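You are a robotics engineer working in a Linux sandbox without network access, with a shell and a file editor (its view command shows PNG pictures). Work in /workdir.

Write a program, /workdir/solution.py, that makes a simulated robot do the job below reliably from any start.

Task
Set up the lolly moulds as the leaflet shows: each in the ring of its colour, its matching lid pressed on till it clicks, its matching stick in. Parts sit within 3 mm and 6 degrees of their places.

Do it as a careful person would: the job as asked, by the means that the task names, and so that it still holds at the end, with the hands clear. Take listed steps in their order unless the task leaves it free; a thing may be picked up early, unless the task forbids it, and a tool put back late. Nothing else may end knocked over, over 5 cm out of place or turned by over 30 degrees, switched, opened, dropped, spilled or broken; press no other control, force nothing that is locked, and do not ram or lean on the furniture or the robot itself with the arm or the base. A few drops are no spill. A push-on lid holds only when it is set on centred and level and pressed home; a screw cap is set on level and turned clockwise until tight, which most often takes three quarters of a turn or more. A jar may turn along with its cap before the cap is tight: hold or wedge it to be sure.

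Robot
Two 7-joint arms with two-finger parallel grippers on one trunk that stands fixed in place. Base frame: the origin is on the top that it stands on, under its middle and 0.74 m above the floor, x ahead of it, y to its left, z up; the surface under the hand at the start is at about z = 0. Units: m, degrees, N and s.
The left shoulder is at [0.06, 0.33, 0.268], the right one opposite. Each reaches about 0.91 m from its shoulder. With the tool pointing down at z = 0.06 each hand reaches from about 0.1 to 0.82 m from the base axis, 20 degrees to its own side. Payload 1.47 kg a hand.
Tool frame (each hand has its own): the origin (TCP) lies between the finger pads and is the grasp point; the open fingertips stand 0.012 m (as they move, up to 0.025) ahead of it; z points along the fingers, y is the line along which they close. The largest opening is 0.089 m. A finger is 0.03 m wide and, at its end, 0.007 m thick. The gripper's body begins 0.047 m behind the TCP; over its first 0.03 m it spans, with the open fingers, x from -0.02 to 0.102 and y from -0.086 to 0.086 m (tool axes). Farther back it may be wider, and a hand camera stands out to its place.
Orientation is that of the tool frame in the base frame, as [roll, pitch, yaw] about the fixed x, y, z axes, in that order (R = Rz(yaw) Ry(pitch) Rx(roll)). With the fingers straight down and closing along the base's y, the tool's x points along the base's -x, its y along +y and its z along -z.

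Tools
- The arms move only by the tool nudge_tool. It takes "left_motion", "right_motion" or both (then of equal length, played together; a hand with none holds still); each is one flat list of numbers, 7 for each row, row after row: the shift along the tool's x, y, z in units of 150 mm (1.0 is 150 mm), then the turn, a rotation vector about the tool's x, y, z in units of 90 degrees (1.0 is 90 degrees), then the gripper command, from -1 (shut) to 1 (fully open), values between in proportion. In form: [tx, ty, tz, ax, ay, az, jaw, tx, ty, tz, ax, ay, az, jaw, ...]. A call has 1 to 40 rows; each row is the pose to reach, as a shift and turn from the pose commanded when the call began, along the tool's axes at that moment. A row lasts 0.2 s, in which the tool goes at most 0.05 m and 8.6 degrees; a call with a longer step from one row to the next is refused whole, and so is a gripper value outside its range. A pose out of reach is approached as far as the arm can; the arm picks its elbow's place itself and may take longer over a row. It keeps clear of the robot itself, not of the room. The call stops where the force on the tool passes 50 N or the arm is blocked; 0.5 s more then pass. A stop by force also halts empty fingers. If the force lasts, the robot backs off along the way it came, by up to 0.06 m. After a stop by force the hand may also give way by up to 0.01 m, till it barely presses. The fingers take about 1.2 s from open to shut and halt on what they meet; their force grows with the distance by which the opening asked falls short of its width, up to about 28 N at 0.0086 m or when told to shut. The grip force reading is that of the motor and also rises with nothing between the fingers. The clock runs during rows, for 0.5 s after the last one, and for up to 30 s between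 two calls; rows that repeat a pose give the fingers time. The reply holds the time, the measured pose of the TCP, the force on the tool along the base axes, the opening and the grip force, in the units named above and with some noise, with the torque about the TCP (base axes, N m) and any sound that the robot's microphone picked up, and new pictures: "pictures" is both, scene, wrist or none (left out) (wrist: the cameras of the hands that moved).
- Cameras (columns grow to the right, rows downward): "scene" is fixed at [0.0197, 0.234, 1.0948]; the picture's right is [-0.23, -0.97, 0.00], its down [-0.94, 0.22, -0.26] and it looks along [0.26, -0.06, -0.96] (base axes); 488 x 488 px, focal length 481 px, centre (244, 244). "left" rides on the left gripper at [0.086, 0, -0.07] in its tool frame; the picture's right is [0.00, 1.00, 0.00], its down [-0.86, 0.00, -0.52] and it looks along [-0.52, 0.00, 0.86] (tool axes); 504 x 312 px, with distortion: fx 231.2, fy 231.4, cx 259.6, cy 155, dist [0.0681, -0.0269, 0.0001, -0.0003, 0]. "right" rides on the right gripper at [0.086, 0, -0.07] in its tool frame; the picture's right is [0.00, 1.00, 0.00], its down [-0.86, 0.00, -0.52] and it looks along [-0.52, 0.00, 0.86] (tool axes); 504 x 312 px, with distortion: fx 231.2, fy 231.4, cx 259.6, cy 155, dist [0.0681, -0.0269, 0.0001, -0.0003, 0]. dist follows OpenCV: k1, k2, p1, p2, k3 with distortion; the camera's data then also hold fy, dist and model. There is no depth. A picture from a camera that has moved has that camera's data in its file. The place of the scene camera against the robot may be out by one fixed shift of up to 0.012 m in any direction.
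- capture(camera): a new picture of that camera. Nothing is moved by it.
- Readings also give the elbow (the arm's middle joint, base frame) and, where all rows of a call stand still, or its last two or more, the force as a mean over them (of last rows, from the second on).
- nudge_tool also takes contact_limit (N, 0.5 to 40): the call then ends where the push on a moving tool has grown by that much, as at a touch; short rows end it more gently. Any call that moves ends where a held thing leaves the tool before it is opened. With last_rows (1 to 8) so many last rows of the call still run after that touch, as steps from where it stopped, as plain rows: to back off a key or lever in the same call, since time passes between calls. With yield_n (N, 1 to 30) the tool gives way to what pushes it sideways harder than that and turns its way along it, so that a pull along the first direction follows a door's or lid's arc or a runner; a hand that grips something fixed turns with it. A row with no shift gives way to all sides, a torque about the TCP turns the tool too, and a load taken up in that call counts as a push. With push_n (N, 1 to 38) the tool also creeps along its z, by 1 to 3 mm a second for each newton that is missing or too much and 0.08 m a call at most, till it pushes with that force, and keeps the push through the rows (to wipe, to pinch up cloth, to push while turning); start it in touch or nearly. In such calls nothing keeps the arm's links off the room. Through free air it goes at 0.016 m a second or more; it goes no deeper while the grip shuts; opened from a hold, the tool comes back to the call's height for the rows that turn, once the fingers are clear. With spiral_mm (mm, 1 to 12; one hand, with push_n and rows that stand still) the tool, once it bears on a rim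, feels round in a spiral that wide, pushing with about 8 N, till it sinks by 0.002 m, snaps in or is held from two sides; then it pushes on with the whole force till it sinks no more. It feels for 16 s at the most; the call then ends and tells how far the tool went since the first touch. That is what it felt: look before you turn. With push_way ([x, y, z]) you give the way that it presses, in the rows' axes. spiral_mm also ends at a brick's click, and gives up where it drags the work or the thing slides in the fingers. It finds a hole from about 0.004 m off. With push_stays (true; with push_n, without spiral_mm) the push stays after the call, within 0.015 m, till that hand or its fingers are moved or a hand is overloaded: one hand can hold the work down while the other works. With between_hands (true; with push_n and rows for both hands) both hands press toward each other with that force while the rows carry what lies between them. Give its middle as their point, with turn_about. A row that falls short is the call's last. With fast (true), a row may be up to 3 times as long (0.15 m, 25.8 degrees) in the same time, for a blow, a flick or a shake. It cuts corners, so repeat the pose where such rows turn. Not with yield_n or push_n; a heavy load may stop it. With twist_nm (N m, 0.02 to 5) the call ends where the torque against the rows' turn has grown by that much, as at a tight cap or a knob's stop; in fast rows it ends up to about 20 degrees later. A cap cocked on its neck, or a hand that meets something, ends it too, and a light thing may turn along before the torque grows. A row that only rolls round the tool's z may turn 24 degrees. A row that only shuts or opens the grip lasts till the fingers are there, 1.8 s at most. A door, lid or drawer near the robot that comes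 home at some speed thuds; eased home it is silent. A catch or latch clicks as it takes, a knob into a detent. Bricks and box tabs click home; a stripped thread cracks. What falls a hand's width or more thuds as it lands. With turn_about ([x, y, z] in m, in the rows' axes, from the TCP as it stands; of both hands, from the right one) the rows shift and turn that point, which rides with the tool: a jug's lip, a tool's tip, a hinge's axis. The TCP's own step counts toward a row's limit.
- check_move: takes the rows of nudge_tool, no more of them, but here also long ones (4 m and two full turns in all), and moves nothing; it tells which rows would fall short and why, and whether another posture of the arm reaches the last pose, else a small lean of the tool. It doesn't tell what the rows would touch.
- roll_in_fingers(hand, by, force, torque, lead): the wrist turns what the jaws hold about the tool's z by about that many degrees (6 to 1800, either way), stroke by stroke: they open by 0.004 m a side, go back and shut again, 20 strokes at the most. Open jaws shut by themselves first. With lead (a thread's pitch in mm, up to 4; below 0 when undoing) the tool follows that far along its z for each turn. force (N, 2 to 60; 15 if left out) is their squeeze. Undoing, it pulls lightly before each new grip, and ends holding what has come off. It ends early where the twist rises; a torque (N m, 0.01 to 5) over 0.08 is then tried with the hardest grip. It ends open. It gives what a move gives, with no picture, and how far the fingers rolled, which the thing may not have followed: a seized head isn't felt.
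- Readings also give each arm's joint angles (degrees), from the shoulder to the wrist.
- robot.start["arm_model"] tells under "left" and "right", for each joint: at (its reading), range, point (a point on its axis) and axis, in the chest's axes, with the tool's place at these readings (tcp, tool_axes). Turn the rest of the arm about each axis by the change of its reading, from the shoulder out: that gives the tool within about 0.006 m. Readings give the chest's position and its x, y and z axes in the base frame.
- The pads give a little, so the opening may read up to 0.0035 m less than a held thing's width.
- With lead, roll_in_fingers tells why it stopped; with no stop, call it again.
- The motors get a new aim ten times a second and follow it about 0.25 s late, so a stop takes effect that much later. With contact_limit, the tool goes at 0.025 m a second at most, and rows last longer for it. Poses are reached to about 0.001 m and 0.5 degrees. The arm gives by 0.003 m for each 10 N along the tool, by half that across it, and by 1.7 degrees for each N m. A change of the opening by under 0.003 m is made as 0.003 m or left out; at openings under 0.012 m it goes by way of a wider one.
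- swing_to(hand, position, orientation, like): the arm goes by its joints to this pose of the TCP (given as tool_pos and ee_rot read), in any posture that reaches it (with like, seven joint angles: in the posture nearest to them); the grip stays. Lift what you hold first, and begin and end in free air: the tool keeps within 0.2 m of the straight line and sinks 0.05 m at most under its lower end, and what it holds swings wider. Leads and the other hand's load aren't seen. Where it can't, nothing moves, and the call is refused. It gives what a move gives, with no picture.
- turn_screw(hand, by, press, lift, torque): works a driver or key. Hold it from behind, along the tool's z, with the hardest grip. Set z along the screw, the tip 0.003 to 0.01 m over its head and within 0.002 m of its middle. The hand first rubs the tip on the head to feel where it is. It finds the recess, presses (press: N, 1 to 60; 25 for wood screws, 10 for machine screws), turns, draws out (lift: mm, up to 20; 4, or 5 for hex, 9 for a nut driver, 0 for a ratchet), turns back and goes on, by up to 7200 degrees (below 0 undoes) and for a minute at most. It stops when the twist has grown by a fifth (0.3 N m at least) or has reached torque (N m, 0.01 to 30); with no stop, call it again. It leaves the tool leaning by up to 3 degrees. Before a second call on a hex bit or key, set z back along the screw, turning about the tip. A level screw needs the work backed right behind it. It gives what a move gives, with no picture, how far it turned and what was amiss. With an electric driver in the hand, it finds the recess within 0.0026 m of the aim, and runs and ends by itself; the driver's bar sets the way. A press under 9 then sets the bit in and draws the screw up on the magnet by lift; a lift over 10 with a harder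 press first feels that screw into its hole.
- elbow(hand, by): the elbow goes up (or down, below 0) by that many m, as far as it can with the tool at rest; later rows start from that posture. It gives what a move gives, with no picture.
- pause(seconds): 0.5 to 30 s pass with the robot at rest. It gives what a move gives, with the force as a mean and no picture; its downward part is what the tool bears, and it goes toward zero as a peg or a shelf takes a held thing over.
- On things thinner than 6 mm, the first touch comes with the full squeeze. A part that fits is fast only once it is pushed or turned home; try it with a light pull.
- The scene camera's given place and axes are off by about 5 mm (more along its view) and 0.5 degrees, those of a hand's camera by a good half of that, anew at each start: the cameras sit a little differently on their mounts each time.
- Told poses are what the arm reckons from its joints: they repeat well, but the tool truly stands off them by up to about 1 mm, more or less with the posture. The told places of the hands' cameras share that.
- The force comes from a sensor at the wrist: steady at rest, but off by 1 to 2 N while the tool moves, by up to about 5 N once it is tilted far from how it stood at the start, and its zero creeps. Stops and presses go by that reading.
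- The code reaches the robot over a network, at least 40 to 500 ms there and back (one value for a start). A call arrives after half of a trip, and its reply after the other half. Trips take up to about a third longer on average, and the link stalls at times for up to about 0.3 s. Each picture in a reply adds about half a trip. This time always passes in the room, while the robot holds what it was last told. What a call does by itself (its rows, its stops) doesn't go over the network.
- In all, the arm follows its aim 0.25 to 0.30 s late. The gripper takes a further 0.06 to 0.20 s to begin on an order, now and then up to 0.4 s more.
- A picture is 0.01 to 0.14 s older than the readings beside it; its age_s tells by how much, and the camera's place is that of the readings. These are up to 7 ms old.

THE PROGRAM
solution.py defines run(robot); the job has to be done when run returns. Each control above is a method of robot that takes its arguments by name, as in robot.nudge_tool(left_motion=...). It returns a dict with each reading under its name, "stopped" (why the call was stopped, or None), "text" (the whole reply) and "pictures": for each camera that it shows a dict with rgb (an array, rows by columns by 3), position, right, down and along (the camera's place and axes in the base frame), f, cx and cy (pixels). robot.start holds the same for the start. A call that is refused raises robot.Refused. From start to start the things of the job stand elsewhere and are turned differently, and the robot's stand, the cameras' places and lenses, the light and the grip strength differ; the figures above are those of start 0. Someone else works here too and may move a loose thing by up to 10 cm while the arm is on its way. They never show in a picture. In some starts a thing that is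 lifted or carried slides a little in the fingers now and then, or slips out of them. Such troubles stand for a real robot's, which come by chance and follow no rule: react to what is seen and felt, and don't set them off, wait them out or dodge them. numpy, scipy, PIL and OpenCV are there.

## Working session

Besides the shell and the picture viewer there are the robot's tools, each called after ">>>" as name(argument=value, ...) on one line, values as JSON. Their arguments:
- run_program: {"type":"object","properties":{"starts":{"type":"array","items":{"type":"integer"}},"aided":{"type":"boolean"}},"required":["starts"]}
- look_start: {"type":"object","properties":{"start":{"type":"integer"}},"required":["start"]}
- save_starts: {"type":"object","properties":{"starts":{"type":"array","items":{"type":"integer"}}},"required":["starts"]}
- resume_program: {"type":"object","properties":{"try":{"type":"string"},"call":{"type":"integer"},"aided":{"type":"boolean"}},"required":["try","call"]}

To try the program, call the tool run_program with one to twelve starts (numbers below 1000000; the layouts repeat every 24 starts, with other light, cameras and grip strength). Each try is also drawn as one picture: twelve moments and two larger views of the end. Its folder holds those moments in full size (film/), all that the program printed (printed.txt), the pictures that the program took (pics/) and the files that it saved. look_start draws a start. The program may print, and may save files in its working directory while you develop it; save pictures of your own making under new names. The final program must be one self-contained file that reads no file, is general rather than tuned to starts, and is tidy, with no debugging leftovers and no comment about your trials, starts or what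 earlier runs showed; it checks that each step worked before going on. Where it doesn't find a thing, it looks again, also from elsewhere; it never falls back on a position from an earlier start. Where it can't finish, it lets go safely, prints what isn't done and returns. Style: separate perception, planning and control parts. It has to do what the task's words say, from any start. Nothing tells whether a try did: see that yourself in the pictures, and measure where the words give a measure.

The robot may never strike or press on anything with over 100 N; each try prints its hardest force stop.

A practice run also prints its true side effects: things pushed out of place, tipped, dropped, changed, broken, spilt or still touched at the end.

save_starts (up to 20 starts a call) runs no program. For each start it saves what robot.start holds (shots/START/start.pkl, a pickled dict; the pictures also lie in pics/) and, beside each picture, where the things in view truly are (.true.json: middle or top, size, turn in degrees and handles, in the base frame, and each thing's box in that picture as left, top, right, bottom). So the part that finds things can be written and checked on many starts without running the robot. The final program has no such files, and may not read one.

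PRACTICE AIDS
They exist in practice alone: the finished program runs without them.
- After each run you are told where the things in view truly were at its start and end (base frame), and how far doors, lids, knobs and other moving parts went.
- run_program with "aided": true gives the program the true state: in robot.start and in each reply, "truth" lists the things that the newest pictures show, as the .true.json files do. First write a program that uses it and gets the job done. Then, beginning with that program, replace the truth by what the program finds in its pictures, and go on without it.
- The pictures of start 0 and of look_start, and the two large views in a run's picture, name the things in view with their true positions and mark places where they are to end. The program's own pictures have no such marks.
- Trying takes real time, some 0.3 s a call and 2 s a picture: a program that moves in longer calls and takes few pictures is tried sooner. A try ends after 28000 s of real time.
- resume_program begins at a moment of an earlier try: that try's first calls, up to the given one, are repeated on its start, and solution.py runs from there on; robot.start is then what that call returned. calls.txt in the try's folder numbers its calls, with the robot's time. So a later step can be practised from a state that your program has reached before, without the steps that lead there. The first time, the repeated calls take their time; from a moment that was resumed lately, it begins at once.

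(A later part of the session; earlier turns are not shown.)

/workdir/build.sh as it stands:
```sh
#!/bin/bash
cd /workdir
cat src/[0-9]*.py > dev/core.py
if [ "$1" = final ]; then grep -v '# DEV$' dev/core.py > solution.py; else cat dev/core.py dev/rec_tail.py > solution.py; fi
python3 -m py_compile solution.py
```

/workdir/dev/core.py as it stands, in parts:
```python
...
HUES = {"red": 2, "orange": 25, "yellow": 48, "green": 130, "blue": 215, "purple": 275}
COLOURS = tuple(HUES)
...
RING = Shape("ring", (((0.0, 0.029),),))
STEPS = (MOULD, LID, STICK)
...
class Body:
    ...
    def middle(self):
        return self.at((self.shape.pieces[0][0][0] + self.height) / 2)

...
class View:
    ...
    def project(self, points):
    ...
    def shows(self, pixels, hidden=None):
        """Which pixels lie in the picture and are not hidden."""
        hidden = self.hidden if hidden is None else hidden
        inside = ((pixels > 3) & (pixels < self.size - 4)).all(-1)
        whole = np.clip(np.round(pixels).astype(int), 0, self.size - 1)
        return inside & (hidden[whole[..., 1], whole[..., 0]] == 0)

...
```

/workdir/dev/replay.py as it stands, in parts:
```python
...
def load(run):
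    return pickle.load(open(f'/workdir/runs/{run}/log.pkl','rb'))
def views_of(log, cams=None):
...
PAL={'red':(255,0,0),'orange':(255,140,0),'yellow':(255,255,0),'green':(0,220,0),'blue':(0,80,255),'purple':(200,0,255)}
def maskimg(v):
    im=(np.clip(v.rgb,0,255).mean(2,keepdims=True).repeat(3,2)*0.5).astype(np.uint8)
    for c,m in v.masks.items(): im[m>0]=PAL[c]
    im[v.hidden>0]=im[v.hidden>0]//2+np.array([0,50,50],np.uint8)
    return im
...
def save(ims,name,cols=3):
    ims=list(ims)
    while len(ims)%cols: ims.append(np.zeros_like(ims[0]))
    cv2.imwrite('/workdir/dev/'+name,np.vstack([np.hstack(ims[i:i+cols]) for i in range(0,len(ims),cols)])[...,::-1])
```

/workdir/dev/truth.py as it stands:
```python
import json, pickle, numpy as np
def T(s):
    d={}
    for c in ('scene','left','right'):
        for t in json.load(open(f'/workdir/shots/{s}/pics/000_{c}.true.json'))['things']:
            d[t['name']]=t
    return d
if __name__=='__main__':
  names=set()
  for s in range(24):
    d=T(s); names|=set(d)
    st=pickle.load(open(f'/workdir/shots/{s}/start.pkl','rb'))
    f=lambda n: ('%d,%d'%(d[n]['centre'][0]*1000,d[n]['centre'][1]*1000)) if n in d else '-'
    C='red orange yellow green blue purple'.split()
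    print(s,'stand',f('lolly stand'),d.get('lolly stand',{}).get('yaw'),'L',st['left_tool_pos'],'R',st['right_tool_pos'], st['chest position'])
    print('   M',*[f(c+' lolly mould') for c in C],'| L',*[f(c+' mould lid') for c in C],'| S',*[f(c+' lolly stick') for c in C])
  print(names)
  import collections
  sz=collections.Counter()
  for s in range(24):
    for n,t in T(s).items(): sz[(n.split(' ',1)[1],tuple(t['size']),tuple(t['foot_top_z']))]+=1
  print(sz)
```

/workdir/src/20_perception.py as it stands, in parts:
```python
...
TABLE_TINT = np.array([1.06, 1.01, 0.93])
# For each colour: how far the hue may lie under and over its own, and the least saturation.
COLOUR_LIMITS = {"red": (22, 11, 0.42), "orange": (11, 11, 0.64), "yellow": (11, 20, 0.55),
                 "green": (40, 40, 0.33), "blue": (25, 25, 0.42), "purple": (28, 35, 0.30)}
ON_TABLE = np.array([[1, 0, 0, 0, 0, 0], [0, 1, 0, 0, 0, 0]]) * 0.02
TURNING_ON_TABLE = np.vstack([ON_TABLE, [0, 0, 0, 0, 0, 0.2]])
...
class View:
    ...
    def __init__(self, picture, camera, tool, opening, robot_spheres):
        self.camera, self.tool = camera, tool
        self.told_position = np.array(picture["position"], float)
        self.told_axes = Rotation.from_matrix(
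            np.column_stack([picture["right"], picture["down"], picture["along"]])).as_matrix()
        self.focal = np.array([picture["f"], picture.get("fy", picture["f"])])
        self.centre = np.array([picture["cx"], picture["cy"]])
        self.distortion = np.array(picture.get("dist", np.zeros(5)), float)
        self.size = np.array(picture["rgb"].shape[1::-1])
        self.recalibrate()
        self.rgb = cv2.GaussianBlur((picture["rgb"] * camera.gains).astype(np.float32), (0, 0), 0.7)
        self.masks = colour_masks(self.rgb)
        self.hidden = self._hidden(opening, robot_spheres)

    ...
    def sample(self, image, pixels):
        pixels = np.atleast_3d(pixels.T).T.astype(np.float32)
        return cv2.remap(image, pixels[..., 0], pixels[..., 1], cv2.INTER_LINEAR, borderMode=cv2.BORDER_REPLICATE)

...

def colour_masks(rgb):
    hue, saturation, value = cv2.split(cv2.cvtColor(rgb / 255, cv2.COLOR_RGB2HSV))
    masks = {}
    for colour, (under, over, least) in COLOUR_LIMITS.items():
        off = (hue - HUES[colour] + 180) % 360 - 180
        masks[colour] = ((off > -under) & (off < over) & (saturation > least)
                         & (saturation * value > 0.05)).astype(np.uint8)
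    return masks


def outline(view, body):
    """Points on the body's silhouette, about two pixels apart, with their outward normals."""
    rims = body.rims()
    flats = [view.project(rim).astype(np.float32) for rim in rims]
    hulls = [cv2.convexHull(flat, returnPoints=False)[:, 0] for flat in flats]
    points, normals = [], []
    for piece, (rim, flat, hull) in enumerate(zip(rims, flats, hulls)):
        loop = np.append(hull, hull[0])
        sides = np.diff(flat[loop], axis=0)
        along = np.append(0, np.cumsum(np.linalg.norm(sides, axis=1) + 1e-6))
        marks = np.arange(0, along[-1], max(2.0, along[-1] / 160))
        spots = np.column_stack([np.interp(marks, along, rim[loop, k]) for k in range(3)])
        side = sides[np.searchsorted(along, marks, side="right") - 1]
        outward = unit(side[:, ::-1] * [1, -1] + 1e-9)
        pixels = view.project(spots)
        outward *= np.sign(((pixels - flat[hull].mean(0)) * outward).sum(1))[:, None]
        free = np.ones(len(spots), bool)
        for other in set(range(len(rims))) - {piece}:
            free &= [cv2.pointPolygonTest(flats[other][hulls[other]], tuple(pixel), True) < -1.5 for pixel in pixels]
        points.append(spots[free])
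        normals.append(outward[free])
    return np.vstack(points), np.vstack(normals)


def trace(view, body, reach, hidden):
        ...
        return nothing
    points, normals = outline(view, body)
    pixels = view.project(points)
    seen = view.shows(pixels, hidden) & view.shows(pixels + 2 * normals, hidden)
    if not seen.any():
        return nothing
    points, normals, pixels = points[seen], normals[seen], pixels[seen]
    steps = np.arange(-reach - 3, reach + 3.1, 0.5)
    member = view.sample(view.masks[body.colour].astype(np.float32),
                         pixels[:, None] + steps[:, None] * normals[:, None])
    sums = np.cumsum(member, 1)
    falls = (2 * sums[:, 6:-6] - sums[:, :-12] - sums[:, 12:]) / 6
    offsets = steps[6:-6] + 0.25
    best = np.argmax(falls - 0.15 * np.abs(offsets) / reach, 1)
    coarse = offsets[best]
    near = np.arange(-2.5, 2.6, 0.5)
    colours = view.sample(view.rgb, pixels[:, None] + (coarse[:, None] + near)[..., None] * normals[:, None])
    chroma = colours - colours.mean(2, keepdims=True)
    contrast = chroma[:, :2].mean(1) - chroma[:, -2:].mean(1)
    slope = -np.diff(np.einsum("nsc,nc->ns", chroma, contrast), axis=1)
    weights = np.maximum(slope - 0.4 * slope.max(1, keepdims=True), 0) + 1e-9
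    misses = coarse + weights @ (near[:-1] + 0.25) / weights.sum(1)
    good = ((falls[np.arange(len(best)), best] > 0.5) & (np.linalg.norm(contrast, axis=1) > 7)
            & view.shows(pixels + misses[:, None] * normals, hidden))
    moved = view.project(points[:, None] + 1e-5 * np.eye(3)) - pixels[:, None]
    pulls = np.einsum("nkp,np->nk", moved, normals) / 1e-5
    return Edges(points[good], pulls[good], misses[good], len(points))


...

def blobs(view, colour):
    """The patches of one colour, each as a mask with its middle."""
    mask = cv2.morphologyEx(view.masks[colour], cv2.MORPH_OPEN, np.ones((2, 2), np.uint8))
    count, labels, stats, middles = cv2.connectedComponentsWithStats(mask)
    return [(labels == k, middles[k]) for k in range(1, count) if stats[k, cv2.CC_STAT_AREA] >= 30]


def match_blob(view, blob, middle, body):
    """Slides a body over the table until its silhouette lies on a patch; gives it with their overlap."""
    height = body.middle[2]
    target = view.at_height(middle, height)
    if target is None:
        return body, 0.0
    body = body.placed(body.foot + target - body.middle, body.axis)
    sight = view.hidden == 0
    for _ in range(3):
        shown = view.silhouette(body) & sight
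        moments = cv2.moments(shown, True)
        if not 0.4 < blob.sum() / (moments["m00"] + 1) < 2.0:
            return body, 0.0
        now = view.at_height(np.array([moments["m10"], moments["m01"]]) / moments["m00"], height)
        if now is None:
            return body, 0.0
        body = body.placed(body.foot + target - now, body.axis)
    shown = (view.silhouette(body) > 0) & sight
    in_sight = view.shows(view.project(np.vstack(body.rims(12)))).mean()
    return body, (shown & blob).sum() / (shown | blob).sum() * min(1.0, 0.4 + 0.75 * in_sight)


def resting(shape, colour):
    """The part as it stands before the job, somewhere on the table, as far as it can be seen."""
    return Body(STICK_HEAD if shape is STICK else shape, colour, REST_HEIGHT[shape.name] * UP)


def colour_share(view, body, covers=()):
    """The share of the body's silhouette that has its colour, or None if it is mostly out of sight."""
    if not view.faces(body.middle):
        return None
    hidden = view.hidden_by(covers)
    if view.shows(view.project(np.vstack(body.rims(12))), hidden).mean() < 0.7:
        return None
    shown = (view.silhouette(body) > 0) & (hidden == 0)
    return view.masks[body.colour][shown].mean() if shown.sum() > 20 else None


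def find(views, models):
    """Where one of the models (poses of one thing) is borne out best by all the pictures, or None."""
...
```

View /workdir/dev/a.png

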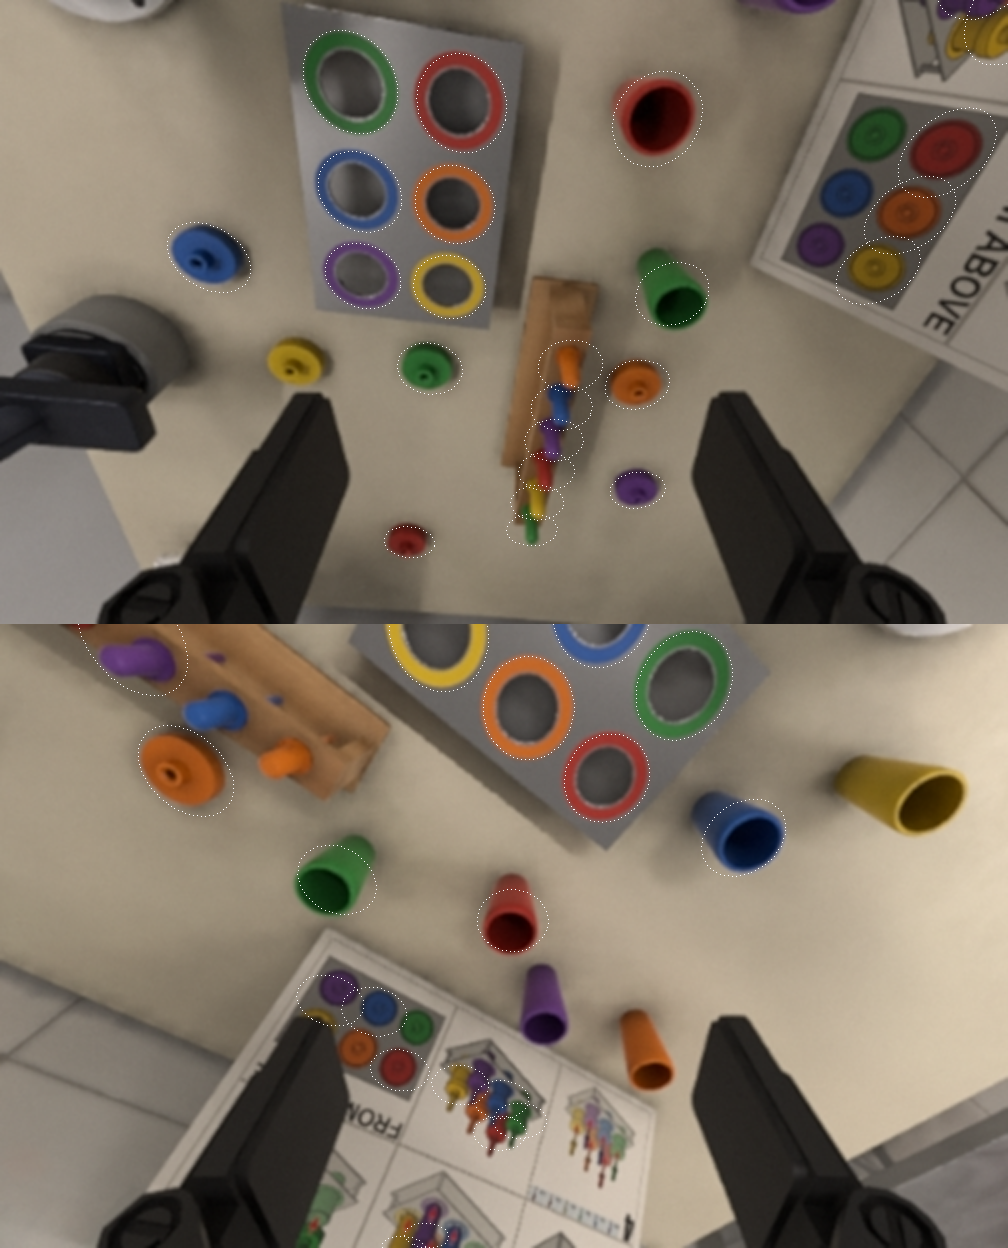

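```bash
cd /workdir; python3 - <<'EOF'
import re
p='src/20_perception.py'; s=open(p).read()
s=s.replace('''# For each colour: how far the hue may lie under and over its own, and the least saturation.
COLOUR_LIMITS = {"red": (22, 11, 0.42), "orange": (11, 11, 0.64), "yellow": (11, 20, 0.55),
                 "green": (40, 40, 0.33), "blue": (25, 25, 0.42), "purple": (28, 35, 0.30)}
''','''# For each colour: how far the hue may lie under and over its own, and the saturations at which
# patches are cut out. Glare pales the colours, and the wooden holder is a pale orange.
COLOUR_LIMITS = {"red": (24, 11, (0.25, 0.42)), "orange": (12, 11, (0.33, 0.5, 0.64)),
                 "yellow": (12, 22, (0.33, 0.5)), "green": (42, 42, (0.17, 0.32)),
                 "blue": (28, 25, (0.22, 0.4)), "purple": (30, 38, (0.17, 0.3))}
''')
s=s.replace("self.masks = colour_masks(self.rgb)","self.strengths = colour_strengths(self.rgb)")
a=s.index("def colour_masks"); b=s.index("def outline")
s=s[:a]+'''def colour_strengths(rgb):
    """For each colour, the saturation of the pixels that have its hue."""
    hue, saturation, value = cv2.split(cv2.cvtColor(rgb / 255, cv2.COLOR_RGB2HSV))
    saturation *= np.minimum(1, value / 0.1)
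    strengths = {}
    for colour, (under, over, _) in COLOUR_LIMITS.items():
        off = (hue - HUES[colour] + 180) % 360 - 180
        strengths[colour] = saturation * np.clip(0.5 + np.minimum(off + under, over - off) / 4, 0, 1)
    return strengths


'''+s[b:]
s=s.replace('''    member = view.sample(view.masks[body.colour].astype(np.float32),
                         pixels[:, None] + steps[:, None] * normals[:, None])
    sums = np.cumsum(member, 1)
''','''    sums = np.cumsum(view.sample(view.strengths[body.colour], pixels[:, None] + steps[:, None] * normals[:, None]), 1)
''')
s=s.replace("best = np.argmax(falls - 0.15 * np.abs(offsets) / reach, 1)","best = np.argmax(np.minimum(falls, 0.2 + 0.3 * falls) - 0.08 * np.abs(offsets) / reach, 1)")
s=s.replace("(falls[np.arange(len(best)), best] > 0.5)","(falls[np.arange(len(best)), best] > 0.11)")
a=s.index("def blobs"); b=s.index("def match_blob")
s=s[:a]+'''def blobs(view, colour):
    """The patches of one colour, each as a mask with its middle."""
    found = []
    for level in COLOUR_LIMITS[colour][2]:
        mask = cv2.morphologyEx(np.uint8(view.strengths[colour] > level), cv2.MORPH_OPEN, np.ones((3, 3), np.uint8))
        count, labels, stats, middles = cv2.connectedComponentsWithStats(mask)
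        found += [(labels == k, middles[k]) for k in range(1, count) if stats[k, cv2.CC_STAT_AREA] >= 40]
    return found


'''+s[b:]
s=s.replace("view.masks[body.colour][shown].mean()","(view.strengths[body.colour][shown] > COLOUR_LIMITS[body.colour][2][0]).mean()")
open(p,'w').write(s)
p='dev/replay.py'; s=open(p).read()
s=s.replace("    for c,m in v.masks.items(): im[m>0]=PAL[c]","    for c,m in v.strengths.items():\n        lv=COLOUR_LIMITS[c][2]\n        for k,l in enumerate(lv): im[m>l]=(np.array(PAL[c])*(k+2)/(len(lv)+1)).astype(np.uint8)")
open(p,'w').write(s)
EOF
./build.sh; cd dev; cat > t_find.py <<'EOF'
from replay import *
from truth import T
import time
NAMES={'mould':'%s lolly mould','lid':'%s mould lid','stick':'%s lolly stick'}
for run in sys.argv[1:]:
    log=load(run); vs,c=views_of(log); vs=vs[:6]
    tr=T(int(run.split('start')[1])%24)
    for v in vs:
        for t in v.truth or []: tr[t['name']]=t
    t0=time.time()
    for shape in (RING,)+STEPS:
        out=[]
        for col in COLOURS:
            r=find(vs,[resting(shape,col)])
            t=tr.get(NAMES.get(shape.name,'%s')%col)
            if r is None: out.append(col+' NONE')
            elif t: out.append('%.0f'%(1000*np.linalg.norm(r.foot[:2]-t['centre'][:2])))
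            else: out.append(str((r.foot[:2]*1000).round().astype(int)))
        print(run,shape.name,*out)
    print('cpu',time.time()-t0)
    save([v.raw for v in vs[:3]]+[maskimg(v) for v in vs[:3]]+[v.raw for v in vs[3:]]+[maskimg(v) for v in vs[3:]],'a.png')
EOF
python3 t_find.py 005_start0 005_start1 005_start23
```

```text
005_start0 ring [295 257] [294 190] [294 122] [226 257] [227 188] [227 120]
005_start0 mould 9 4 2 7 1 5
005_start0 lid 3 6 6 [281   9] [ 95 102] [ 525 -132]
005_start0 stick 4 7 5 5 5 4
cpu 1.2005295753479004
005_start1 ring [118  22] [176  18] [249  13] [111 -43] [179 -49] [246 -53]
005_start1 mould 12 9 6 9 3 2
005_start1 lid 2 4 7 [  89 -145] [ 291 -194] [ 510 -303]
005_start1 stick 1 5 2 3 1 1
cpu 1.332759141921997
005_start23 ring [ 375 -165] [ 307 -163] [ 240 -161] [377 -97] [309 -95] [241 -92]
005_start23 mould 3 11 2 4 1 2
005_start23 lid 4 9 4 4 blue NONE [266 272]
005_start23 stick 4 2 6 7 4 4
cpu 1.3404126167297363
```

View /workdir/dev/a.png

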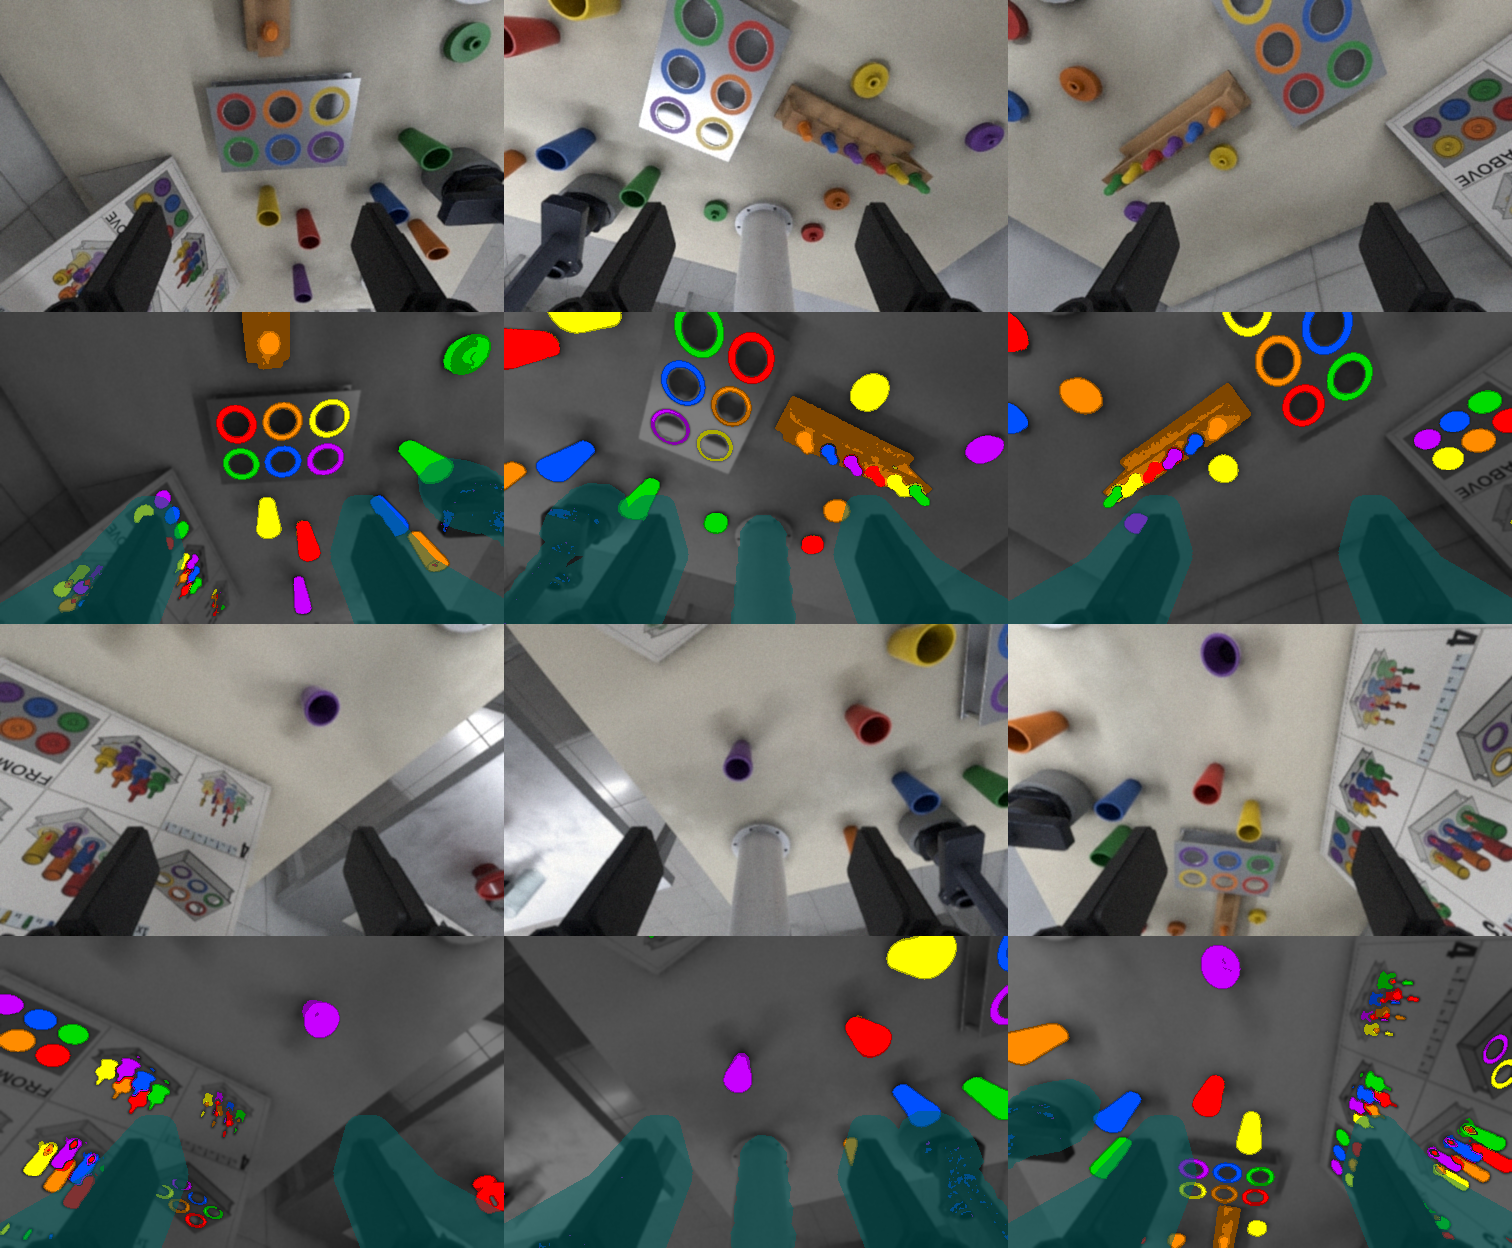

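```bash
cd /workdir/dev; cat > t_map.py <<'EOF'
from replay import *
xs=np.arange(-0.1,0.9,0.005); ys=np.arange(-1.0,0.9,0.005)
grid=np.stack(np.meshgrid(xs,ys,[0.0],indexing='ij'),-1)[:,:,0]
ims=[]
for run in sys.argv[1:]:
    vs,c=views_of(load(run)); vs=vs[:6]
    best=np.full(grid.shape[:2],-1.0); col=np.zeros(grid.shape,np.float32); cnt=np.zeros(grid.shape[:2])
    for v in vs:
        px=v.project(grid); rgb=v.sample(cv2.GaussianBlur(v.rgb,(0,0),1.5),px)
        ok=v.shows(px)&((grid-v.position)@v.axes[:,2]>0.05)
        w=(rgb[...,0]+rgb[...,1]-2*rgb[...,2])/rgb.sum(-1)
        w=np.where(ok&(w<0.2),w,-1)
        m=w>best; col[m]=rgb[m]; best=np.maximum(best,w)
    g=np.clip((best+0.03)/0.13*255,0,255).astype(np.uint8)
    g=cv2.applyColorMap(g,cv2.COLORMAP_JET)[...,::-1].copy(); g[best<-0.9]=0
    ims+= [np.clip(col,0,255).astype(np.uint8)[::-1,::-1], g[::-1,::-1]]
save([cv2.resize(i,None,fx=1.5,fy=1.5) for i in ims],'a.png',2)
EOF
python3 t_map.py 005_start0 005_start1 005_start23
```

```text
(no output)
```

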